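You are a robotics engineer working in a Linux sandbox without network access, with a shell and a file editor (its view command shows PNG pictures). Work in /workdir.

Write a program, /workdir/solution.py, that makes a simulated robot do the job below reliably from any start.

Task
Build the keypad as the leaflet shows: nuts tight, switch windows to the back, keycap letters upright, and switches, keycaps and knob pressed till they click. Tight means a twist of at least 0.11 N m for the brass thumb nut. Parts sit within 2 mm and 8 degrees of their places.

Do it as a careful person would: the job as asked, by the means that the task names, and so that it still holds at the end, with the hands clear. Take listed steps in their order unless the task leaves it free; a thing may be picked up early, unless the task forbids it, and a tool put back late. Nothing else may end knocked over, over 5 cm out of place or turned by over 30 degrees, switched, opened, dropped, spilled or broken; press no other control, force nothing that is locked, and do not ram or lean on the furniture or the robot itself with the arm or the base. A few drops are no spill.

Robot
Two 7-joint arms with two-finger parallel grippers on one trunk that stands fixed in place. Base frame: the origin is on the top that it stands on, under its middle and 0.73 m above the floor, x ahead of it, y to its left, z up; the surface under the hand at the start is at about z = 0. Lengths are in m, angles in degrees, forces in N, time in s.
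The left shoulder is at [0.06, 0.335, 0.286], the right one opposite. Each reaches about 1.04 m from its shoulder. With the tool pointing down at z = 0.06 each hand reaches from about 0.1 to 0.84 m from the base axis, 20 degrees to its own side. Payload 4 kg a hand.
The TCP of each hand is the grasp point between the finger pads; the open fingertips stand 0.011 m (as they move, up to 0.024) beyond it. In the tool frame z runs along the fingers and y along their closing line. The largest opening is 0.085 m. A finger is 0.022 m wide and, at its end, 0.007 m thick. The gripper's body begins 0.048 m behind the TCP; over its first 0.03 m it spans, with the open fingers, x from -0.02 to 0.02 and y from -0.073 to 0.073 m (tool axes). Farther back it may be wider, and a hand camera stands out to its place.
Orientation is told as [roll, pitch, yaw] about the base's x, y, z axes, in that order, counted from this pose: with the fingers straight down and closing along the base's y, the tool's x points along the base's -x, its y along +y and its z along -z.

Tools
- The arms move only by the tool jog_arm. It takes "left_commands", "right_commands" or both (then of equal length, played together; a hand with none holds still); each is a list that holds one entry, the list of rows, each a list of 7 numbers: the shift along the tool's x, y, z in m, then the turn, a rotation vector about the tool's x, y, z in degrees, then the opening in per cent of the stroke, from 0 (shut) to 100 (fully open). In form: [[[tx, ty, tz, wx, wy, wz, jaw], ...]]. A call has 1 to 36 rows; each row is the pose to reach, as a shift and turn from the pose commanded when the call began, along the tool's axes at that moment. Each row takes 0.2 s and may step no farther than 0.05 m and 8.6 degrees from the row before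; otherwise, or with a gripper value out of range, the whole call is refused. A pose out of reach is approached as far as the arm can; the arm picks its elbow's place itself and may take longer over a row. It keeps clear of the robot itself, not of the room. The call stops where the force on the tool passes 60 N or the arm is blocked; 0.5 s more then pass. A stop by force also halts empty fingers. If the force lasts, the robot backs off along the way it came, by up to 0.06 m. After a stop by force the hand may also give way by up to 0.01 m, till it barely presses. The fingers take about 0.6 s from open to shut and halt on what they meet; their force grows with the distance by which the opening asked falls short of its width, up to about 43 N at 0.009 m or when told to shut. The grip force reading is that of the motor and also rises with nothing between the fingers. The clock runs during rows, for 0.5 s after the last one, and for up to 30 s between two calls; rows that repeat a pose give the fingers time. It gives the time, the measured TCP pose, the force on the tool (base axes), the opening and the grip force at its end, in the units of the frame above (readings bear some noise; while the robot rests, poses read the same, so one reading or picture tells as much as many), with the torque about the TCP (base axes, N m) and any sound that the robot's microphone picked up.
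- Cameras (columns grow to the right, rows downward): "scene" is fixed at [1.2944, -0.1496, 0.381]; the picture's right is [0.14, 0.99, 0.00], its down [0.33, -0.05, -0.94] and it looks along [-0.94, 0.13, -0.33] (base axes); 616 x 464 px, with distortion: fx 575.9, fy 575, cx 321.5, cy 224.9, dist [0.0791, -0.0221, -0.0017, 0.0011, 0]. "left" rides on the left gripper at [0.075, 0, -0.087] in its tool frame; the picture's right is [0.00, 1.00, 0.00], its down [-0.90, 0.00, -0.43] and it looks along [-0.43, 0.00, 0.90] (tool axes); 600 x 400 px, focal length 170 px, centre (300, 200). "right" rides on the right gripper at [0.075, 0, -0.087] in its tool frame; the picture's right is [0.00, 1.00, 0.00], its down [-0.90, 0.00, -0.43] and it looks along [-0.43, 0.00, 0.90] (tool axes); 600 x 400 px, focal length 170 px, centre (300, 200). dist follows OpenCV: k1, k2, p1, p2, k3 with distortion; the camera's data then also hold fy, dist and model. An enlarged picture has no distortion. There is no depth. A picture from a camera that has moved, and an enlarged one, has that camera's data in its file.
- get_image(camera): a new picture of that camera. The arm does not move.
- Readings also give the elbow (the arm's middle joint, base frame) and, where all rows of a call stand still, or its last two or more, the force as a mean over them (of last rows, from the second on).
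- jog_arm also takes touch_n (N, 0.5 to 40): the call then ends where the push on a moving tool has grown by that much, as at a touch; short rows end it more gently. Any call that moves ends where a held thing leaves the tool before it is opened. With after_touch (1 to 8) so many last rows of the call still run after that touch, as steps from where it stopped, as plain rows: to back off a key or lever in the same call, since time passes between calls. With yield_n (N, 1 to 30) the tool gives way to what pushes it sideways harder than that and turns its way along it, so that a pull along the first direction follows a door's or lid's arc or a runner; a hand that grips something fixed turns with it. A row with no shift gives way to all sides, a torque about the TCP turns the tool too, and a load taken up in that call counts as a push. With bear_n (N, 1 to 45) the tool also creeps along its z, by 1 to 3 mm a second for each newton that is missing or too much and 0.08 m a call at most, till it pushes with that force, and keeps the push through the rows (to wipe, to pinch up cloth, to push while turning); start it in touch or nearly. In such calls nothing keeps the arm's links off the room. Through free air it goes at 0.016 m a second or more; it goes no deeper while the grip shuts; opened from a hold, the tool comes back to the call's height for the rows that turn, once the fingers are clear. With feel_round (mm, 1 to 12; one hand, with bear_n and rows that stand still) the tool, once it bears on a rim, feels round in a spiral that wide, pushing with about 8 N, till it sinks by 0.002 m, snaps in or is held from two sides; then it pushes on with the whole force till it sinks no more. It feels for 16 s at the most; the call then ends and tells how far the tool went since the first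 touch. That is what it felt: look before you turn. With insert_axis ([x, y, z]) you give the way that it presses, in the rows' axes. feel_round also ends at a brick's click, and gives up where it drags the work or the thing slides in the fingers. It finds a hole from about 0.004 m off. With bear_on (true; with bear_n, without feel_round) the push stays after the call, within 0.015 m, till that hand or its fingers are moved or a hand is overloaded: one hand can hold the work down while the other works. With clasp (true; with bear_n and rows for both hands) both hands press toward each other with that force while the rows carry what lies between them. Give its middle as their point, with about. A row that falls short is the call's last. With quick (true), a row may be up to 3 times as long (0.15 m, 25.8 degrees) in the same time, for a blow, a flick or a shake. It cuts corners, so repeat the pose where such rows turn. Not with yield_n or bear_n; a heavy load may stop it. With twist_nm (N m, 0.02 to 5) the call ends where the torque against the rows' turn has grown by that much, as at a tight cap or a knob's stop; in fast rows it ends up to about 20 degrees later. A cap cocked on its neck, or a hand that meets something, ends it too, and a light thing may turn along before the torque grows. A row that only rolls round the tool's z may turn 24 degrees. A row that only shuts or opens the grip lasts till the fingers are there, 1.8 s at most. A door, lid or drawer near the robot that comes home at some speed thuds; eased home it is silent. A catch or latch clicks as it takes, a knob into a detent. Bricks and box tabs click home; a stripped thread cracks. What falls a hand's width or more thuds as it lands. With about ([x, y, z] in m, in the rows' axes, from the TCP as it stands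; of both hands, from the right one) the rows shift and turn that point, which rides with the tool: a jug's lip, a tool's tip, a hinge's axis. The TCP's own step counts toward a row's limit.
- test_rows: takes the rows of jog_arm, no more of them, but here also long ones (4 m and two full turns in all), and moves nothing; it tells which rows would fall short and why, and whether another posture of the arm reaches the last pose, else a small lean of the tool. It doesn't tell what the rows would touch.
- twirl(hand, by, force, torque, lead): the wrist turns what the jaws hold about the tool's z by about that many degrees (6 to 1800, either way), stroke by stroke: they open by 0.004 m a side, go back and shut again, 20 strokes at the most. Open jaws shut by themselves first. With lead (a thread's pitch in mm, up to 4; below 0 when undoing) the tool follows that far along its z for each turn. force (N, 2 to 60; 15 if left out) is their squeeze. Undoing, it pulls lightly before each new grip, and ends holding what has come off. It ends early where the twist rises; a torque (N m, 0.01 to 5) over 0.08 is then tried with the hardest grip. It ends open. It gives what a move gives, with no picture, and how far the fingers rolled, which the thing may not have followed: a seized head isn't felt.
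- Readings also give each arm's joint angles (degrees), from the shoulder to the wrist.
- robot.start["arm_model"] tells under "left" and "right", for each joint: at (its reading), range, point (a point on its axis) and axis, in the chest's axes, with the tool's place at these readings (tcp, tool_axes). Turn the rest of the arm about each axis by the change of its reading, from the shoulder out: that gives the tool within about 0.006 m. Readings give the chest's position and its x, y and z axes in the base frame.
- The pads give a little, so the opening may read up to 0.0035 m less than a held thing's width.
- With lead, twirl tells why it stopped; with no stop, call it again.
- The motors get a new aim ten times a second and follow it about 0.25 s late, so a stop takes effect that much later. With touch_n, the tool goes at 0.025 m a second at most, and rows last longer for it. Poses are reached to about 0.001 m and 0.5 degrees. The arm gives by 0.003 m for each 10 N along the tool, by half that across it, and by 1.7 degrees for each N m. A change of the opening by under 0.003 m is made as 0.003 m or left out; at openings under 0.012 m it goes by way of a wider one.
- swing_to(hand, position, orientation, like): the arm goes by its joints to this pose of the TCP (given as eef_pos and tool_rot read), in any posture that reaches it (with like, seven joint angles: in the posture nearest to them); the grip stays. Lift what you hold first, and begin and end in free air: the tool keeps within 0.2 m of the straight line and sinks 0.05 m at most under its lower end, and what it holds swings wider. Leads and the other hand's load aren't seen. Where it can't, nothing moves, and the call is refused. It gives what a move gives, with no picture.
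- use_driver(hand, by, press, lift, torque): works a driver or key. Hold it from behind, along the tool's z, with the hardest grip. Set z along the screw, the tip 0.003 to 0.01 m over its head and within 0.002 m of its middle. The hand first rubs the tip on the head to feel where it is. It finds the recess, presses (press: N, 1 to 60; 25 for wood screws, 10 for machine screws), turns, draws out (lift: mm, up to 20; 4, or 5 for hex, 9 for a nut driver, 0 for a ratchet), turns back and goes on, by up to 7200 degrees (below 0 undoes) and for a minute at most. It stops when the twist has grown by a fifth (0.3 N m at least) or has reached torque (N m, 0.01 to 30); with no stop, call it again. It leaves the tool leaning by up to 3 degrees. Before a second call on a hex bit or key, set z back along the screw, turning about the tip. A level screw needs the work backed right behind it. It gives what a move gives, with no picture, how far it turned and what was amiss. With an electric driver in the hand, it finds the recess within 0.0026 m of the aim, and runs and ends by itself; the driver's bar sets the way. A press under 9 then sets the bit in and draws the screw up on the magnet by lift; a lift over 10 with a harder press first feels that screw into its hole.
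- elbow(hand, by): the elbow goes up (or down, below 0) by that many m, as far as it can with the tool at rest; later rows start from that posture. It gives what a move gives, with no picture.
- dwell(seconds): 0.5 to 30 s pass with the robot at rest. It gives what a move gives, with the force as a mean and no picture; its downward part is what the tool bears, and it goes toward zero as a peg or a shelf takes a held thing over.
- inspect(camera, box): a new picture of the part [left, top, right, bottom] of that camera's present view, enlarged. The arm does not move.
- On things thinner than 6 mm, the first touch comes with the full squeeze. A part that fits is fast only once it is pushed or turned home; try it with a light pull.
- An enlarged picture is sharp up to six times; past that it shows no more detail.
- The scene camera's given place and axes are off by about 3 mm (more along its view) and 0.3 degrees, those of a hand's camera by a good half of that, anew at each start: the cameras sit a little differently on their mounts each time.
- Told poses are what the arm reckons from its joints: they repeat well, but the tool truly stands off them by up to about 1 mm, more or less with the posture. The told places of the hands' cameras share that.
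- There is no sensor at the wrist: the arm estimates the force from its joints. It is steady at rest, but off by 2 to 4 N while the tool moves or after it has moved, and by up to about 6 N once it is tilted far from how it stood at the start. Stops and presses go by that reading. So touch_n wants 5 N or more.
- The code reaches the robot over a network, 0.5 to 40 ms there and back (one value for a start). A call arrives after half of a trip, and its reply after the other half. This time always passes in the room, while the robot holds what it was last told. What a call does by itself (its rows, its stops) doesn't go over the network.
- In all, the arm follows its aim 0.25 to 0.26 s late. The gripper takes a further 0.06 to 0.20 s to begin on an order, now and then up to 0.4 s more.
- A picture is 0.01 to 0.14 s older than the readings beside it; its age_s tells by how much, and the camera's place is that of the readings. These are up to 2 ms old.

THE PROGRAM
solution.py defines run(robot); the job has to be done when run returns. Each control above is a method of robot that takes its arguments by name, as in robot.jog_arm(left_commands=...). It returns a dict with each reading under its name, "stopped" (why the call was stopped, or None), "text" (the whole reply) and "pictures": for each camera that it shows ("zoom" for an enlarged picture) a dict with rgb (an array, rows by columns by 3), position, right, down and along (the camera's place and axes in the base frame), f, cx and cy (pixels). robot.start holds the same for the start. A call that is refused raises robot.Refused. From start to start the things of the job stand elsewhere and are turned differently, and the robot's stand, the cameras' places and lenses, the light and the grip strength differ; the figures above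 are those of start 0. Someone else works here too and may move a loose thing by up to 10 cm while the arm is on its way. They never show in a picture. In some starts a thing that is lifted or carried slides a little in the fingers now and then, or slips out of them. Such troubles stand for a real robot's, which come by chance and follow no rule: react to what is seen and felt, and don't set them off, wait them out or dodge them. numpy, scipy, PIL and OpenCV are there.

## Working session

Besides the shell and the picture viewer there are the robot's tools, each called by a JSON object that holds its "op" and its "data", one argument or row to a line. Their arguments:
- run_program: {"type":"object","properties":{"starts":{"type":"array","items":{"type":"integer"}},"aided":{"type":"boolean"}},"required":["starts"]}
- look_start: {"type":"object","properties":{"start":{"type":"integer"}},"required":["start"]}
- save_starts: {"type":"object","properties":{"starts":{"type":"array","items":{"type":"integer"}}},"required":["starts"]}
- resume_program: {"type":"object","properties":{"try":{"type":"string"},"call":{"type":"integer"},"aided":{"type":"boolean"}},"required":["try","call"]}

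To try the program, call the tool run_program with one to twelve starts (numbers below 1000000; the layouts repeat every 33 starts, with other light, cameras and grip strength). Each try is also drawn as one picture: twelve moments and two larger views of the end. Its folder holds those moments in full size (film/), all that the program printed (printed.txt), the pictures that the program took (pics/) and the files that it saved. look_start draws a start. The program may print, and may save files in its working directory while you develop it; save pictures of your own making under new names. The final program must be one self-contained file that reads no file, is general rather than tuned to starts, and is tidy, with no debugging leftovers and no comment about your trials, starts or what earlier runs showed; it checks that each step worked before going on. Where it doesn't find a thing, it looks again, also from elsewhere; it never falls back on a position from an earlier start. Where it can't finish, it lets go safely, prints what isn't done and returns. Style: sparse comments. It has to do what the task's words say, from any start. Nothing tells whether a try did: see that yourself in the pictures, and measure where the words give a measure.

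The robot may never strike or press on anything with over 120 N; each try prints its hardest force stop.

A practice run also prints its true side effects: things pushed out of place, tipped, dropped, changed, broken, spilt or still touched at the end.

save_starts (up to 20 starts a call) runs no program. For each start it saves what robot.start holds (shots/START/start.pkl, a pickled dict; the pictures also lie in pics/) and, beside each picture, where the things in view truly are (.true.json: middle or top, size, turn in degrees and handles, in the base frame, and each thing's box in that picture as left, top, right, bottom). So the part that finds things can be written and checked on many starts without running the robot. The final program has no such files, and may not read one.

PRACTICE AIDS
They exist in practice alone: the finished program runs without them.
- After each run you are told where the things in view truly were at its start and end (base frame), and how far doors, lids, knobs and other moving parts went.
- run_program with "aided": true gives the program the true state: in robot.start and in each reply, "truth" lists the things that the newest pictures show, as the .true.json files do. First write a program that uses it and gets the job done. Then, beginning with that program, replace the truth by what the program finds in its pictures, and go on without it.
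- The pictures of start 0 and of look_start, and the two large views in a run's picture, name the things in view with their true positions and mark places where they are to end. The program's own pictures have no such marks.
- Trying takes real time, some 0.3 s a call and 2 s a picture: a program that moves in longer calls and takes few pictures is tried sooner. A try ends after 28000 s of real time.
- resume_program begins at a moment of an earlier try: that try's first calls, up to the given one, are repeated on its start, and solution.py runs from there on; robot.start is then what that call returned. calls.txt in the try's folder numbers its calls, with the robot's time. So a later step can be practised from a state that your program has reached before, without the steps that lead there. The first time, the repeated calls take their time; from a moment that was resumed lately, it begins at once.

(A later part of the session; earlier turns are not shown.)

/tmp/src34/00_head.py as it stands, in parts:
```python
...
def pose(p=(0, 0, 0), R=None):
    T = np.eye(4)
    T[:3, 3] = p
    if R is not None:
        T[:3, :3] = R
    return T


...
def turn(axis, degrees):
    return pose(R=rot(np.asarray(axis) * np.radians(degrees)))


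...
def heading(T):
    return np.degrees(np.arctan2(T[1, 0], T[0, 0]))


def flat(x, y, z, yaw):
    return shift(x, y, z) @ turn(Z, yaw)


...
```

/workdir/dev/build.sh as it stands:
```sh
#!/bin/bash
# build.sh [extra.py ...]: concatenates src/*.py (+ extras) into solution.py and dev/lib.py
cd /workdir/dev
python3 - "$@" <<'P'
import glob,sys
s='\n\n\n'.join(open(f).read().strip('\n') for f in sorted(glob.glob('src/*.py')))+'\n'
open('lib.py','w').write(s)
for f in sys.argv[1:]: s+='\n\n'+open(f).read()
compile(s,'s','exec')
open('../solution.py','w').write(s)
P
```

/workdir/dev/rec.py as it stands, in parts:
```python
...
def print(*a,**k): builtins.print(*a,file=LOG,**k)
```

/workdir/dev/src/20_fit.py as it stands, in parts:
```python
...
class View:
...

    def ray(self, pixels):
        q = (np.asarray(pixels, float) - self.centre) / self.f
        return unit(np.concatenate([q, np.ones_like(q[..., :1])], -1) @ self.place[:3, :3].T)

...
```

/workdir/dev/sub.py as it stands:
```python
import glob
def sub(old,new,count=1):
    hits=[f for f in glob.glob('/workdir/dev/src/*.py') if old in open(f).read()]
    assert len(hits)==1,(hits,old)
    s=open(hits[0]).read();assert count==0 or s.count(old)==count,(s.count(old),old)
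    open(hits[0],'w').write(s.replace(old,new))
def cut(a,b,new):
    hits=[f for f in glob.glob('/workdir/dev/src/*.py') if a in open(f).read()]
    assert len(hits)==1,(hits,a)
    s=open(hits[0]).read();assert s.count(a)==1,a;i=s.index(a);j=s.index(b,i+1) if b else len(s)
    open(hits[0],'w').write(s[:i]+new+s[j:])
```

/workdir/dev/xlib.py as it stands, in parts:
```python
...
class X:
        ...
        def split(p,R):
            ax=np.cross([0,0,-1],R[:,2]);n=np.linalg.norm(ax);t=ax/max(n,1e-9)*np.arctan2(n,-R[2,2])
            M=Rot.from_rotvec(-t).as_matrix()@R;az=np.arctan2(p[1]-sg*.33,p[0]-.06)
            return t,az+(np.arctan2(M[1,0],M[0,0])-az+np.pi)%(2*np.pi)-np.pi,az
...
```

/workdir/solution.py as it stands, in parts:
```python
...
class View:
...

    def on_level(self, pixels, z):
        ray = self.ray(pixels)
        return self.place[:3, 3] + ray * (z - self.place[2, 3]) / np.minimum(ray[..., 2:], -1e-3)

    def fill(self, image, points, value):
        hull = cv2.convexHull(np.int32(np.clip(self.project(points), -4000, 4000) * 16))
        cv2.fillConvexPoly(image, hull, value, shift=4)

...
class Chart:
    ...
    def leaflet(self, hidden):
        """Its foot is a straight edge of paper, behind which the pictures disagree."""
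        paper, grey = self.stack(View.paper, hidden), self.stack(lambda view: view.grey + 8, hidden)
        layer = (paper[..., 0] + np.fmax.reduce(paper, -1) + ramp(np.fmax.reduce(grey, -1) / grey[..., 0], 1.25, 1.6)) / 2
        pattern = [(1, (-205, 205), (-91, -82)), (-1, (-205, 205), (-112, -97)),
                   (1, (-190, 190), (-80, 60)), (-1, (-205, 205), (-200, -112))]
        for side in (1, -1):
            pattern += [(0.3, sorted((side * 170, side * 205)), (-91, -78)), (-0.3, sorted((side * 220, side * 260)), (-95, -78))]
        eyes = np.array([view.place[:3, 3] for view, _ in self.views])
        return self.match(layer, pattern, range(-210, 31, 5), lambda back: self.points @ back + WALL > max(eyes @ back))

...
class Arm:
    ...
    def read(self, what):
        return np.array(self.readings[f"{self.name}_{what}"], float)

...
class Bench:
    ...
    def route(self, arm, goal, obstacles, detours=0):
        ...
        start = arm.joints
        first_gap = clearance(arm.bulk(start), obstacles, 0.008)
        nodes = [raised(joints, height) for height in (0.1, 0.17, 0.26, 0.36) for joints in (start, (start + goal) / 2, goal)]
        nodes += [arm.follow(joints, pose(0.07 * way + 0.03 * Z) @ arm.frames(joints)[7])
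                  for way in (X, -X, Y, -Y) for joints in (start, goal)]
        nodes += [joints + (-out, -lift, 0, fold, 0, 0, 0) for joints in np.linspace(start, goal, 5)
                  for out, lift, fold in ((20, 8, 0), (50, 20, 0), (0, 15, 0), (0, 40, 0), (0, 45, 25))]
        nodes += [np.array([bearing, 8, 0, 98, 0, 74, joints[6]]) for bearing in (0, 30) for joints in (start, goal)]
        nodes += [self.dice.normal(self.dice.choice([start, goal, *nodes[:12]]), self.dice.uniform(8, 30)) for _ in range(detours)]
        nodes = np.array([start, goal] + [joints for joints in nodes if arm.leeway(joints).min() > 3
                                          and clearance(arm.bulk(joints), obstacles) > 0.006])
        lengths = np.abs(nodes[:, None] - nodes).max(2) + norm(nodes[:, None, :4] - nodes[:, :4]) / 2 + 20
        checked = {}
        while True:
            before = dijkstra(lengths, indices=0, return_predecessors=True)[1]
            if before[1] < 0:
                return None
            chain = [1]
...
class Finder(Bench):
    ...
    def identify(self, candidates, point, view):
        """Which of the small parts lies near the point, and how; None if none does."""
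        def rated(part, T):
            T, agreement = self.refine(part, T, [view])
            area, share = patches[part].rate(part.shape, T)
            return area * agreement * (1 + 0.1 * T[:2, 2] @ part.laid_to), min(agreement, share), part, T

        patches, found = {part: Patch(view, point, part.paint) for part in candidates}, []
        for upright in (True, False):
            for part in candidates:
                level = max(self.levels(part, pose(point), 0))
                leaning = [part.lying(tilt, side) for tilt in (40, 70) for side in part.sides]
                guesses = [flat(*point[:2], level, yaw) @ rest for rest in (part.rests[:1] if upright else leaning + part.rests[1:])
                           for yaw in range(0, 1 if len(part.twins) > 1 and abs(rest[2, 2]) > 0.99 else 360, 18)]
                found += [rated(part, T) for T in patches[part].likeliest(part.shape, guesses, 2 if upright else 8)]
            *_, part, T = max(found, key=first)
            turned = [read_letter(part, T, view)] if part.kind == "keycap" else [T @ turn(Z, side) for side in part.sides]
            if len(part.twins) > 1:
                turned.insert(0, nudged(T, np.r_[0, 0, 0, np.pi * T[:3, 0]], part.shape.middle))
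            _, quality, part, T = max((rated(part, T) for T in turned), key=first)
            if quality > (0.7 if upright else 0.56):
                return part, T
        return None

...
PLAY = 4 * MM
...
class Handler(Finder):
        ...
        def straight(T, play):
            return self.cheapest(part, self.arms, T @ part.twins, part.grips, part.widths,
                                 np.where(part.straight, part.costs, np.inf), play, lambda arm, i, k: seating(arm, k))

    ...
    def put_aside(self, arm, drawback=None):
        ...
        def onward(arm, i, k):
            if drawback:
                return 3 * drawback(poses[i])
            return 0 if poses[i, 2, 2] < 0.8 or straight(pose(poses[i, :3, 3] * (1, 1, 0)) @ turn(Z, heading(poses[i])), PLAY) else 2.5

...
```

```bash
cd /workdir/dev; python3 - <<'E'
from sub import *
cut('    def on_level(self','    def fill(self','')
sub("""(-91, -78)), (-0.3, sorted(""","""(-91, -78)),
                        (-0.3, sorted(""")
sub("""self.dice.uniform(8, 30)) for _ in range(detours)]""","""self.dice.uniform(8, 30))
                  for _ in range(detours)]""")
sub("""level, yaw) @ rest for rest in (part.rests[:1]""","""level, yaw) @ rest
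                           for rest in (part.rests[:1]""")
sub("""            return 0 if poses[i, 2, 2] < 0.8 or straight(pose(poses[i, :3, 3] * (1, 1, 0)) @ turn(Z, heading(poses[i])), PLAY) else 2.5""",
"""            return 0 if poses[i, 2, 2] < 0.8 or straight(flat(*poses[i, :2, 3], 0, heading(poses[i])), PLAY) else 2.5""")
E
grep -n "def flat" -A3 src/00_head.py; grep -n "\.ray(" src/*.py; bash build.sh; python3 fake.py 0 7; cp ../solution.py snap/61.py; cp -r src snap/src61; tail -8 ../solution.py
```

```text
93:def flat(x, y, z, yaw):
94-    return shift(x, y, z) @ turn(Z, yaw)
95-
96-
0 cpu14 sw281 [] ['blue swit p90>t104', 'blue swit p60>t30']
7 cpu14 sw281 [] ['green swi p30>t0', 'yellow sw p20>t0']
        undone = [part.name for part in self.parts if not part.done]
        print(f"Not done: {', '.join(undone)}." if undone else "The keypad is built.")


def run(robot):
    builder = Builder(robot)
    builder.build()
    builder.finish()
```

```bash
cd /workdir/dev; grep -nw "ray" src/*.py; python3 - <<'E'
from sub import *
cut('    def ray(self','    def fill(self','')
E
bash build.sh; sed -n 1,50p src/20_fit.py; python3 - <<'E'
import ast,re
s=open('/workdir/solution.py').read();t=ast.parse(s)
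used={n.id for n in ast.walk(t) if isinstance(n,ast.Name) and isinstance(n.ctx,ast.Load)}|{n.attr for n in ast.walk(t) if isinstance(n,ast.Attribute) and isinstance(n.ctx,ast.Load)}
names=[n.name for n in ast.walk(t) if isinstance(n,(ast.FunctionDef,ast.ClassDef))]+[x.id for x in ast.walk(t) if isinstance(x,ast.Name)]+[x.attr for x in ast.walk(t) if isinstance(x,ast.Attribute)]
print({n for n in names if n not in used})
E
cp ../solution.py snap/61.py; rm -r snap/src61; cp -r src snap/src61
```

```text
src/10_shape.py:100:        """Distance to, and paint of, the first face on each ray; inf and -1 for a miss."""
src/20_fit.py:33:    def ray(self, pixels):
# ---------------------------------------------------------------- pictures

HUES = {"red": (-32, 12), "yellow": (33, 68), "brass": (22, 62), "wood": (12, 38),
        "green": (105, 172), "blue": (195, 236), "purple": (248, 300)}


class View:
    """A picture with the camera's pose (x right, y down, z along)."""

    def __init__(self, picture, mount, white, tool=None, opening=None):
        axes = np.stack([picture[k] for k in ("right", "down", "along")], 1)
        self.told = pose(picture["position"], Rotation.from_matrix(axes).as_matrix())
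        self.place = self.told @ mount
        self.f = picture["f"]
        self.centre = np.array([picture["cx"], picture["cy"]]) - 0.5
        self.rgb = cv2.GaussianBlur(np.float32(picture["rgb"]), (0, 0), 0.7) / np.float32(white)
        self.size = np.array(self.rgb.shape[1::-1])
        self.grey = self.rgb.mean(2)
        self.hue, saturation, value = cv2.split(cv2.cvtColor(self.rgb, cv2.COLOR_RGB2HSV))
        self.saturation = saturation * value / (value + 8)
        self.glare = ramp(np.float32(picture["rgb"][..., :2].min(2)), 235, 250)
        self.maps = {}
        self.free = np.ones(self.grey.shape, np.uint8)
        self.tool = tool
        if tool is not None:
            for corners in hand_outline(opening):
                self.cover(apply(tool, corners))

    def project(self, points):
        q = (np.asarray(points) - self.place[:3, 3]) @ self.place[:3, :3]
        return self.centre + self.f * q[..., :2] / np.maximum(q[..., 2:], 1e-3)

    def fill(self, image, points, value):
        hull = cv2.convexHull(np.int32(np.clip(self.project(points), -4000, 4000) * 16))
        cv2.fillConvexPoly(image, hull, value, shift=4)

    def cover(self, points):
        self.fill(self.free, points, 0)

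    def sample(self, image, pixels):
        pixels = np.float32(pixels)
        grid = pixels.reshape(-1, pixels.shape[-2], 2)
        return cv2.remap(image, grid, None, cv2.INTER_LINEAR).reshape(pixels.shape[:-1] + image.shape[2:])

    def shows(self, pixels):
        return self.sample(self.free, pixels) > 0

    def paper(self):
        warmth = cv2.GaussianBlur(np.log((self.rgb[..., 0] + 1) / (self.rgb[..., 2] + 1)), (0, 0), 1)
        return ramp(warmth, 0.02, 0.07) * ramp(warmth, 0.2, 0.15) * ramp(self.grey, 100, 140)
{'run', 'x0', '__init__', '_'}
```

{"op": "run_program", "data": {
  "starts": [275,276,277,278,279,280,281,282,283,284]
}}

```text
start 275: the program ran to its end; ended at 1016 s after 704 calls; force stops 0; side effects: none; picture: runs/061_start275/film.png
truly, at the start (base frame, m): keypad base middle [0.479, -0.104, 0.016], turned -82.0 degrees; keypad circuit board middle [0.223, -0.159, 0.01], turned -54.0 degrees; switch plate middle [0.27, 0.107, 0.019], turned -9.0 degrees; brass thumb nut middle [0.136, 0.024, 0.006], turned -50.0 degrees; brass thumb nut middle [0.456, 0.098, 0.006], turned 70.0 degrees; yellow key switch middle [0.701, 0.069, 0.009], turned 141.0 degrees; red key switch middle [0.822, -0.067, 0.009], turned 103.0 degrees; green key switch middle [0.823, 0.068, 0.009], turned 20.0 degrees; blue key switch middle [0.469, 0.143, 0.009], turned 177.0 degrees; purple key switch middle [0.699, -0.132, 0.009], turned 84.0 degrees; yellow keycap middle [0.566, -0.03, 0.005], turned 41.0 degrees; red keycap middle [0.604, -0.107, 0.005], turned 38.0 degrees; green keycap middle [0.485, 0.03, 0.005], turned -51.0 degrees; blue keycap middle [0.769, 0.137, 0.005], turned -69.0 degrees; purple keycap middle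 [0.648, -0.153, 0.005], turned -14.0 degrees; volume knob middle [0.396, -0.03, 0.008], turned 74.0 degrees
truly, at the end (base frame, m): keypad base middle [0.483, -0.097, 0.016], turned -88.0 degrees; keypad circuit board middle [0.483, -0.097, 0.024], turned -88.0 degrees; switch plate middle [0.483, -0.097, 0.018], turned -88.0 degrees; brass thumb nut middle [0.488, -0.019, 0.027], turned -139.0 degrees; brass thumb nut middle [0.494, -0.175, 0.027], turned 43.0 degrees; red key switch middle [0.493, -0.099, 0.022], turned -88.0 degrees; blue key switch middle [0.475, -0.118, 0.022], turned -88.0 degrees; purple key switch middle [0.476, -0.15, 0.022], turned -88.0 degrees; yellow keycap middle [0.474, -0.099, 0.033], turned -88.0 degrees; red keycap middle [0.493, -0.099, 0.033], turned -88.0 degrees; green keycap middle [0.473, -0.08, 0.033], turned -88.0 degrees; blue keycap middle [0.475, -0.118, 0.033], turned -88.0 degrees; purple keycap middle [0.476, -0.15, 0.033], turned -88.0 degrees; volume knob middle [0.482, -0.051, 0.031], turned 55.0 degrees; black parts block middle [0.75, 0.005, 0.007], turned 0.0 degrees; board rest middle [0.25, 0.068, 0.008], turned -9.0 degrees
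The keypad is built.

start 276: the program ran to its end; ended at 1154 s after 754 calls; force stops 0; side effects: none; picture: runs/061_start276/film.png
truly, at the start (base frame, m): keypad base middle [0.343, 0.079, 0.016], turned 9.0 degrees; keypad circuit board middle [0.244, 0.35, 0.019], turned 59.0 degrees; switch plate middle [0.379, 0.296, 0.019], turned -113.0 degrees; brass thumb nut middle [0.204, 0.22, 0.006], turned -114.0 degrees; brass thumb nut middle [0.241, 0.173, 0.006], turned -18.0 degrees; yellow key switch middle [0.455, -0.026, 0.009], turned 85.0 degrees; red key switch middle [0.37, -0.052, 0.009], turned -145.0 degrees; green key switch middle [0.174, -0.224, 0.009], turned 159.0 degrees; blue key switch middle [0.428, -0.255, 0.009], turned -59.0 degrees; purple key switch middle [0.363, 0.163, 0.009], turned 103.0 degrees; yellow keycap middle [0.322, -0.271, 0.019], turned -110.0 degrees; red keycap middle [0.425, -0.207, 0.005], turned -24.0 degrees; green keycap middle [0.128, 0.193, 0.005], turned 165.0 degrees; blue keycap middle [0.221, -0.069, 0.005], turned -111.0 degrees; purple keycap middle [0.404, -0.099, 0.005], turned -117.0 degrees; volume knob middle [0.142, -0.029, 0.008], turned 7.0 degrees
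truly, at the end (base frame, m): keypad base middle [0.346, 0.074, 0.016], turned 3.0 degrees; keypad circuit board middle [0.346, 0.074, 0.024], turned 3.0 degrees; switch plate middle [0.346, 0.074, 0.018], turned 3.0 degrees; brass thumb nut middle [0.423, 0.086, 0.027], turned -143.0 degrees; brass thumb nut middle [0.268, 0.078, 0.027], turned -41.0 degrees; yellow key switch middle [0.349, 0.065, 0.022], turned 3.0 degrees; red key switch middle [0.348, 0.084, 0.022], turned 3.0 degrees; green key switch middle [0.33, 0.064, 0.022], turned 3.0 degrees; blue key switch middle [0.368, 0.065, 0.022], turned 3.0 degrees; purple key switch middle [0.4, 0.067, 0.022], turned 3.0 degrees; yellow keycap middle [0.349, 0.065, 0.033], turned 3.0 degrees; red keycap middle [0.348, 0.084, 0.033], turned 3.0 degrees; green keycap middle [0.33, 0.064, 0.033], turned 3.0 degrees; blue keycap middle [0.368, 0.065, 0.033], turned 3.0 degrees; purple keycap middle [0.4, 0.067, 0.033], turned 3.0 degrees; volume knob middle [0.3, 0.072, 0.031], turned 29.0 degrees
the red switch is not where it should be
the blue keycap is not where it should be
The keypad is built.

start 277: the program ran to its end; ended at 1102 s after 754 calls; force stops 0; side effects: none; picture: runs/061_start277/film.png
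truly, at the start (base frame, m): keypad base middle [0.26, 0.079, 0.016], turned -125.0 degrees; keypad circuit board middle [0.192, 0.462, 0.01], turned -134.0 degrees; switch plate middle [0.433, 0.297, 0.019], turned -81.0 degrees; brass thumb nut middle [0.37, 0.414, 0.006], turned 93.0 degrees; brass thumb nut middle [0.406, 0.024, 0.006], turned -168.0 degrees; yellow key switch middle [0.227, -0.142, 0.009], turned 18.0 degrees; red key switch middle [0.148, -0.117, 0.009], turned 175.0 degrees; green key switch middle [0.444, -0.229, 0.009], turned 111.0 degrees; blue key switch middle [0.219, -0.071, 0.008], turned 16.0 degrees; purple key switch middle [0.459, 0.157, 0.009], turned 22.0 degrees; yellow keycap middle [0.401, -0.228, 0.005], turned -101.0 degrees; red keycap middle [0.319, -0.259, 0.019], turned 120.0 degrees; green keycap middle [0.157, 0.181, 0.005], turned 25.0 degrees; blue keycap middle [0.079, -0.059, 0.005], turned -118.0 degrees; purple keycap middle [0.174, -0.212, 0.005], turned -114.0 degrees; volume knob middle [0.318, 0.198, 0.008], turned -98.0 degrees
truly, at the end (base frame, m): keypad base middle [0.267, 0.075, 0.016], turned -129.0 degrees; keypad circuit board middle [0.267, 0.076, 0.024], turned -129.0 degrees; switch plate middle [0.267, 0.076, 0.018], turned -129.0 degrees; brass thumb nut middle [0.224, 0.01, 0.027], turned 2.0 degrees; brass thumb nut middle [0.322, 0.131, 0.027], turned -160.0 degrees; yellow key switch middle [0.258, 0.08, 0.022], turned -129.0 degrees; red key switch middle [0.273, 0.068, 0.022], turned -129.0 degrees; green key switch middle [0.27, 0.095, 0.022], turned -129.0 degrees; purple key switch middle [0.226, 0.041, 0.022], turned -129.0 degrees; yellow keycap middle [0.258, 0.08, 0.033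], turned -129.0 degrees; red keycap middle [0.273, 0.068, 0.033], turned -129.0 degrees; green keycap middle [0.27, 0.095, 0.033], turned -129.0 degrees; blue keycap middle [0.246, 0.065, 0.033], turned -129.0 degrees; purple keycap middle [0.226, 0.041, 0.033], turned -129.0 degrees; volume knob middle [0.296, 0.111, 0.031], turned -130.0 degrees; board rest middle [0.389, 0.303, 0.008], turned -81.0 degrees
The keypad is built.

start 278: the program ran to its end; ended at 1018 s after 710 calls; force stops 0; side effects: none; picture: runs/061_start278/film.png
truly, at the start (base frame, m): keypad base middle [0.456, 0.017, 0.016], turned -176.0 degrees; keypad circuit board middle [0.142, -0.097, 0.01], turned -86.0 degrees; switch plate middle [0.265, 0.146, 0.019], turned -12.0 degrees; brass thumb nut middle [0.245, -0.208, 0.006], turned 73.0 degrees; brass thumb nut middle [0.406, -0.075, 0.006], turned 50.0 degrees; yellow key switch middle [0.519, -0.099, 0.009], turned 83.0 degrees; red key switch middle [0.636, -0.111, 0.009], turned -81.0 degrees; green key switch middle [0.572, -0.013, 0.009], turned -144.0 degrees; blue key switch middle [0.898, -0.049, 0.009], turned 60.0 degrees; purple key switch middle [0.442, -0.136, 0.009], turned 44.0 degrees; yellow keycap middle [0.563, -0.082, 0.005], turned -117.0 degrees; red keycap middle [0.793, 0.026, 0.019], turned -114.0 degrees; green keycap middle [0.599, 0.12, 0.005], turned 104.0 degrees; blue keycap middle [0.829, 0.184, 0.005], turned 85.0 degrees; purple keycap middle [0.58, 0.173, 0.005], turned -88.0 degrees; volume knob middle [0.468, -0.093, 0.008], turned 137.0 degrees
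truly, at the end (base frame, m): keypad base middle [0.455, 0.019, 0.016], turned -180.0 degrees; keypad circuit board middle [0.456, 0.019, 0.024], turned -180.0 degrees; switch plate middle [0.456, 0.019, 0.018], turned -180.0 degrees; brass thumb nut middle [0.533, 0.011, 0.027], turned 118.0 degrees; brass thumb nut middle [0.377, 0.01, 0.027], turned 49.0 degrees; yellow key switch middle [0.454, 0.028, 0.022], turned -180.0 degrees; red key switch middle [0.454, 0.009, 0.022], turned -180.0 degrees; green key switch middle [0.473, 0.028, 0.022], turned -180.0 degrees; purple key switch middle [0.403, 0.028, 0.022], turned -180.0 degrees; yellow keycap middle [0.454, 0.028, 0.033], turned -180.0 degrees; red keycap middle [0.454, 0.009, 0.033], turned -180.0 degrees; green keycap middle [0.473, 0.028, 0.033], turned -180.0 degrees; blue keycap middle [0.435, 0.028, 0.033], turned -180.0 degrees; purple keycap middle [0.403, 0.028, 0.033], turned -180.0 degrees; volume knob middle [0.502, 0.019, 0.031], turned 165.0 degrees; keypad leaflet middle [0.504, 0.32, 0.133], turned 0.0 degrees
the blue switch is not where it should be
The keypad is built.

start 279: the program ran to its end; ended at 1069 s after 747 calls; force stops 0; side effects: none; picture: runs/061_start279/film.png
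truly, at the start (base frame, m): keypad base middle [0.289, -0.106, 0.016], turned 0.0 degrees; keypad circuit board middle [0.125, 0.167, 0.01], turned 131.0 degrees; switch plate middle [0.337, 0.091, 0.019], turned -89.0 degrees; brass thumb nut middle [0.089, -0.123, 0.006], turned 95.0 degrees; yellow key switch middle [0.353, -0.445, 0.009], turned -147.0 degrees; red key switch middle [0.254, -0.218, 0.009], turned 171.0 degrees; green key switch middle [0.328, -0.36, 0.009], turned 82.0 degrees; blue key switch middle [0.403, 0.014, 0.009], turned -126.0 degrees; purple key switch middle [0.324, -0.301, 0.009], turned -169.0 degrees; yellow keycap middle [0.076, -0.25, 0.005], turned 24.0 degrees; red keycap middle [0.345, -0.186, 0.005], turned 71.0 degrees; green keycap middle [0.135, -0.091, 0.005], turned -111.0 degrees; blue keycap middle [0.189, -0.359, 0.019], turned 49.0 degrees; volume knob middle [0.357, 0.231, 0.008], turned 3.0 degrees; keypad leaflet middle [0.547, -0.222, 0.133], turned -94.0 degrees; black parts block middle [0.237, -0.365, 0.007], turned -83.0 degrees
truly, at the end (base frame, m): keypad base middle [0.291, -0.104, 0.016], turned -6.0 degrees; keypad circuit board middle [0.291, -0.104, 0.024], turned -6.0 degrees; switch plate middle [0.291, -0.104, 0.018], turned -6.0 degrees; brass thumb nut middle [0.214, -0.088, 0.027], turned -48.0 degrees; red key switch middle [0.294, -0.095, 0.022], turned -6.0 degrees; blue key switch middle [0.311, -0.116, 0.022], turned -6.0 degrees; yellow keycap middle [0.292, -0.114, 0.033], turned -6.0 degrees; red keycap middle [0.294, -0.095, 0.033], turned -6.0 degrees; green keycap middle [0.273, -0.112, 0.033], turned -6.0 degrees; blue keycap middle [0.311, -0.116, 0.033], turned -6.0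 degrees; purple keycap middle [0.343, -0.119, 0.033], turned -6.0 degrees; volume knob middle [0.245, -0.099, 0.031], turned -5.0 degrees; board rest middle [0.295, 0.103, 0.008], turned -89.0 degrees; keypad leaflet middle [0.547, -0.222, 0.133], turned -94.0 degrees; black parts block middle [0.237, -0.365, 0.007], turned -83.0 degrees
The keypad is built.

start 280: the program ran to its end; ended at 1137 s after 811 calls; force stops 0; side effects: none; picture: runs/061_start280/film.png
truly, at the start (base frame, m): keypad base middle [0.602, -0.02, 0.016], turned -120.0 degrees; keypad circuit board middle [0.923, 0.074, 0.018], turned 11.0 degrees; switch plate middle [0.853, -0.054, 0.019], turned 170.0 degrees; brass thumb nut middle [0.879, 0.148, 0.006], turned 106.0 degrees; brass thumb nut middle [0.618, 0.181, 0.006], turned 137.0 degrees; yellow key switch middle [0.177, 0.07, 0.009], turned 171.0 degrees; red key switch middle [0.209, -0.004, 0.009], turned 166.0 degrees; green key switch middle [0.373, -0.09, 0.009], turned -103.0 degrees; blue key switch middle [0.711, 0.149, 0.009], turned -5.0 degrees; purple key switch middle [0.611, 0.144, 0.009], turned 23.0 degrees; yellow keycap middle [0.499, -0.036, 0.005], turned 48.0 degrees; red keycap middle [0.453, 0.153, 0.005], turned -102.0 degrees; green keycap middle [0.727, 0.08, 0.005], turned 105.0 degrees; blue keycap middle [0.233, -0.063, 0.005], turned -100.0 degrees; purple keycap middle [0.548, -0.147, 0.005], turned -109.0 degrees; volume knob middle [0.627, -0.147, 0.008], turned -88.0 degrees
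truly, at the end (base frame, m): keypad base middle [0.604, -0.009, 0.016], turned -128.0 degrees; keypad circuit board middle [0.605, -0.01, 0.024], turned -127.0 degrees; switch plate middle [0.604, -0.01, 0.018], turned -128.0 degrees; brass thumb nut middle [0.562, -0.076, 0.026], turned -67.0 degrees; brass thumb nut middle [0.658, 0.047, 0.027], turned 117.0 degrees; yellow key switch middle [0.595, -0.005, 0.022], turned -128.0 degrees; red key switch middle [0.61, -0.017, 0.022], turned -128.0 degrees; green key switch middle [0.607, 0.01, 0.022], turned -128.0 degrees; purple key switch middle [0.564, -0.046, 0.022], turned -128.0 degrees; yellow keycap middle [0.595, -0.005, 0.033], turned -128.0 degrees; red keycap middle [0.61, -0.017, 0.033], turned -128.0 degrees; green keycap middle [0.607, 0.01, 0.033], turned -128.0 degrees; blue keycap middle [0.584, -0.02, 0.033], turned -128.0 degrees; purple keycap middle [0.564, -0.045, 0.033], turned -128.0 degrees; volume knob middle [0.633, 0.026, 0.031], turned -100.0 degrees; keypad leaflet middle [0.592, -0.296, 0.133], turned -178.0 degrees
the right nut is not where it should be
The keypad is built.

start 281: the program ran to its end; ended at 1108 s after 783 calls; force stops 0; side effects: none; picture: runs/061_start281/film.png
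truly, at the start (base frame, m): keypad base middle [0.319, 0.108, 0.016], turned -25.0 degrees; keypad circuit board middle [0.186, 0.427, 0.01], turned 80.0 degrees; switch plate middle [0.413, 0.282, 0.019], turned -97.0 degrees; brass thumb nut middle [0.252, 0.199, 0.006], turned -156.0 degrees; brass thumb nut middle [0.455, 0.412, 0.006], turned -177.0 degrees; yellow key switch middle [0.282, -0.376, 0.009], turned 100.0 degrees; red key switch middle [0.317, -0.025, 0.009], turned 61.0 degrees; green key switch middle [0.248, -0.082, 0.007], turned 89.0 degrees; blue key switch middle [0.369, -0.24, 0.009], turned -24.0 degrees; purple key switch middle [0.388, -0.187, 0.009], turned 101.0 degrees; yellow keycap middle [0.457, -0.031, 0.005], turned -169.0 degrees; red keycap middle [0.451, 0.136, 0.005], turned 11.0 degrees; green keycap middle [0.198, 0.196, 0.005], turned -152.0 degrees; blue keycap middle [0.438, -0.216, 0.005], turned -111.0 degrees; purple keycap middle [0.343, -0.142, 0.019], turned -100.0 degrees; volume knob middle [0.003, 0.226, 0.008], turned -74.0 degrees
truly, at the end (base frame, m): keypad base middle [0.34, 0.075, 0.016], turned -24.0 degrees; switch plate middle [0.34, 0.075, 0.018], turned -24.0 degrees; brass thumb nut middle [0.414, 0.051, 0.027], turned 166.0 degrees; brass thumb nut middle [0.272, 0.114, 0.027], turned 138.0 degrees; yellow key switch middle [0.338, 0.066, 0.022], turned -24.0 degrees; red key switch middle [0.345, 0.083, 0.022], turned -24.0 degrees; green key switch middle [0.32, 0.073, 0.022], turned -24.0 degrees; yellow keycap middle [0.338, 0.066, 0.033], turned -24.0 degrees; red keycap middle [0.345, 0.083, 0.033], turned -24.0 degrees; green keycap middle [0.32, 0.073, 0.033], turned -24.0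 degrees; blue keycap middle [0.355, 0.058, 0.033], turned -24.0 degrees; purple keycap middle [0.384, 0.045, 0.033], turned -24.0 degrees; volume knob middle [0.297, 0.094, 0.031], turned -54.0 degrees; keypad leaflet middle [0.597, 0.06, 0.133], turned -90.0 degrees; board rest middle [0.373, 0.301, 0.008], turned -97.0 degrees; black parts block middle [0.305, -0.2, 0.007], turned -90.0 degrees
The keypad is built.

start 282: the program ran to its end; ended at 1063 s after 757 calls; force stops 0; side effects: none; picture: runs/061_start282/film.png
truly, at the start (base frame, m): keypad base middle [0.43, 0.076, 0.016], turned -102.0 degrees; keypad circuit board middle [0.196, -0.137, 0.01], turned 167.0 degrees; switch plate middle [0.229, 0.148, 0.019], turned 1.0 degrees; brass thumb nut middle [0.514, -0.013, 0.006], turned -9.0 degrees; brass thumb nut middle [0.398, -0.27, 0.006], turned -150.0 degrees; yellow key switch middle [0.939, -0.038, 0.009], turned 17.0 degrees; red key switch middle [0.905, 0.085, 0.009], turned 49.0 degrees; green key switch middle [0.549, -0.004, 0.009], turned -33.0 degrees; blue key switch middle [0.612, -0.139, 0.009], turned -160.0 degrees; purple key switch middle [0.579, 0.075, 0.009], turned 146.0 degrees; yellow keycap middle [0.914, -0.137, 0.005], turned -56.0 degrees; red keycap middle [0.568, 0.153, 0.005], turned 149.0 degrees; green keycap middle [0.519, -0.075, 0.005], turned -150.0 degrees; blue keycap middle [0.633, 0.159, 0.005], turned -92.0 degrees; purple keycap middle [0.661, -0.057, 0.019], turned -43.0 degrees; volume knob middle [0.556, -0.156, 0.008], turned -1.0 degrees
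truly, at the end (base frame, m): keypad base middle [0.431, 0.091, 0.016], turned -111.0 degrees; keypad circuit board middle [0.43, 0.091, 0.024], turned -111.0 degrees; switch plate middle [0.43, 0.091, 0.018], turned -111.0 degrees; brass thumb nut middle [0.466, 0.161, 0.027], turned -12.0 degrees; brass thumb nut middle [0.41, 0.015, 0.027], turned -110.0 degrees; yellow key switch middle [0.421, 0.092, 0.022], turned -111.0 degrees; red key switch middle [0.439, 0.086, 0.022], turned -111.0 degrees; green key switch middle [0.428, 0.11, 0.022], turned -111.0 degrees; blue key switch middle [0.414, 0.075, 0.022], turned -110.0 degrees; purple key switch middle [0.403, 0.045, 0.022], turned -111.0 degrees; yellow keycap middle [0.421, 0.092, 0.033], turned -111.0 degrees; red keycap middle [0.439, 0.086, 0.033], turned -111.0 degrees; green keycap middle [0.428, 0.11, 0.033], turned -111.0 degrees; blue keycap middle [0.414, 0.075, 0.033], turned -111.0 degrees; purple keycap middle [0.403, 0.045, 0.033], turned -111.0 degrees; volume knob middle [0.447, 0.134, 0.031], turned 41.0 degrees
the blue switch is not where it should be
The keypad is built.

start 283: the program ran to its end; ended at 965 s after 711 calls; force stops 0; side effects: none; picture: runs/061_start283/film.png
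truly, at the start (base frame, m): keypad base middle [0.51, 0.013, 0.016], turned -179.0 degrees; keypad circuit board middle [0.892, 0.182, 0.01], turned 33.0 degrees; switch plate middle [0.728, 0.064, 0.019], turned 175.0 degrees; brass thumb nut middle [0.558, -0.153, 0.006], turned 111.0 degrees; brass thumb nut middle [0.591, -0.105, 0.006], turned 99.0 degrees; yellow key switch middle [0.143, -0.079, 0.009], turned -106.0 degrees; red key switch middle [0.256, -0.13, 0.009], turned -47.0 degrees; green key switch middle [0.209, -0.077, 0.009], turned -52.0 degrees; blue key switch middle [0.551, -0.106, 0.009], turned -84.0 degrees; purple key switch middle [0.589, 0.101, 0.009], turned -105.0 degrees; yellow keycap middle [0.506, 0.093, 0.005], turned 55.0 degrees; red keycap middle [0.37, 0.173, 0.005], turned -118.0 degrees; green keycap middle [0.187, 0.045, 0.019], turned 43.0 degrees; blue keycap middle [0.18, -0.197, 0.005], turned 142.0 degrees; purple keycap middle [0.434, -0.119, 0.005], turned 89.0 degrees; volume knob middle [0.46, 0.149, 0.008], turned 112.0 degrees
truly, at the end (base frame, m): keypad base middle [0.513, 0.013, 0.016], turned 177.0 degrees; keypad circuit board middle [0.512, 0.013, 0.024], turned 177.0 degrees; switch plate middle [0.513, 0.013, 0.018], turned 177.0 degrees; brass thumb nut middle [0.59, 0.001, 0.027], turned 86.0 degrees; brass thumb nut middle [0.434, 0.009, 0.027], turned 81.0 degrees; red key switch middle [0.51, 0.003, 0.022], turned 177.0 degrees; green key switch middle [0.53, 0.021, 0.022], turned 177.0 degrees; blue key switch middle [0.492, 0.023, 0.022], turned 177.0 degrees; purple key switch middle [0.46, 0.025, 0.022], turned 177.0 degrees; yellow keycap middle [0.511, 0.022, 0.033], turned 177.0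 degrees; red keycap middle [0.51, 0.003, 0.033], turned 177.0 degrees; green keycap middle [0.53, 0.021, 0.033], turned 177.0 degrees; blue keycap middle [0.492, 0.023, 0.033], turned 177.0 degrees; purple keycap middle [0.46, 0.025, 0.033], turned 177.0 degrees; volume knob middle [0.558, 0.01, 0.031], turned 101.0 degrees; board rest middle [0.745, 0.105, 0.008], turned 175.0 degrees
the board is not where it should be
The keypad is built.

start 284: the program ran to its end; ended at 1097 s after 775 calls; force stops 0; side effects: none; picture: runs/061_start284/film.png
truly, at the start (base frame, m): keypad base middle [0.305, 0.243, 0.016], turned -44.0 degrees; keypad circuit board middle [0.663, 0.097, 0.01], turned -9.0 degrees; switch plate middle [0.746, -0.059, 0.019], turned 179.0 degrees; brass thumb nut middle [0.878, 0.084, 0.006], turned 138.0 degrees; brass thumb nut middle [0.58, 0.027, 0.006], turned 14.0 degrees; yellow key switch middle [0.526, -0.12, 0.009], turned 99.0 degrees; red key switch middle [0.228, -0.116, 0.009], turned -145.0 degrees; green key switch middle [0.431, 0.152, 0.009], turned 173.0 degrees; blue key switch middle [0.544, 0.151, 0.009], turned 62.0 degrees; purple key switch middle [0.417, -0.079, 0.008], turned -50.0 degrees; yellow keycap middle [0.595, -0.077, 0.005], turned 0.0 degrees; red keycap middle [0.439, 0.091, 0.005], turned -135.0 degrees; green keycap middle [0.503, 0.007, 0.005], turned 19.0 degrees; blue keycap middle [0.078, -0.077, 0.005], turned 89.0 degrees; purple keycap middle [0.446, -0.007, 0.005], turned 80.0 degrees; volume knob middle [0.783, -0.246, 0.008], turned 92.0 degrees
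truly, at the end (base frame, m): keypad base middle [0.274, 0.12, 0.016], turned 16.0 degrees; keypad circuit board middle [0.274, 0.12, 0.024], turned 16.0 degrees; switch plate middle [0.274, 0.12, 0.018], turned 16.0 degrees; brass thumb nut middle [0.196, 0.106, 0.027], turned 129.0 degrees; brass thumb nut middle [0.346, 0.149, 0.027], turned 5.0 degrees; yellow key switch middle [0.278, 0.111, 0.022], turned 16.0 degrees; red key switch middle [0.273, 0.129, 0.022], turned 16.0 degrees; green key switch middle [0.26, 0.106, 0.022], turned 16.0 degrees; blue key switch middle [0.296, 0.116, 0.022], turned 16.0 degrees; purple key switch middle [0.327, 0.125, 0.022], turned 16.0 degrees; yellow keycap middle [0.278, 0.111, 0.033], turned 16.0 degrees; red keycap middle [0.273, 0.129, 0.033], turned 16.0 degrees; green keycap middle [0.26, 0.106, 0.033], turned 16.0 degrees; blue keycap middle [0.296, 0.116, 0.033], turned 16.0 degrees; purple keycap middle [0.327, 0.125, 0.033], turned 16.0 degrees; volume knob middle [0.229, 0.107, 0.031], turned 137.0 degrees
the right arm can't make way
The keypad is built.
```

```bash
cd /workdir; cat > dev/ends.py <<'E'
import sys,glob,os,cv2,numpy as np
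rows=[]
for d in sorted(glob.glob('/workdir/runs/%03d_start*'%int(sys.argv[1]))):
    P=sorted(glob.glob(d+'/pics/*_zoom.png'),key=lambda f:int(os.path.basename(f).split('_')[0]))
    im=cv2.resize(cv2.imread(P[-8]),(480,320));cv2.putText(im,d.split('start')[1],(5,25),0,.8,(0,255,255),2);rows.append(im)
while len(rows)%4: rows.append(rows[0]*0)
cv2.imwrite('/workdir/dev/ends.png',np.vstack([np.hstack(rows[i:i+4]) for i in range(0,len(rows),4)]))
E
python3 dev/ends.py 61
```

```text
(no output)
```

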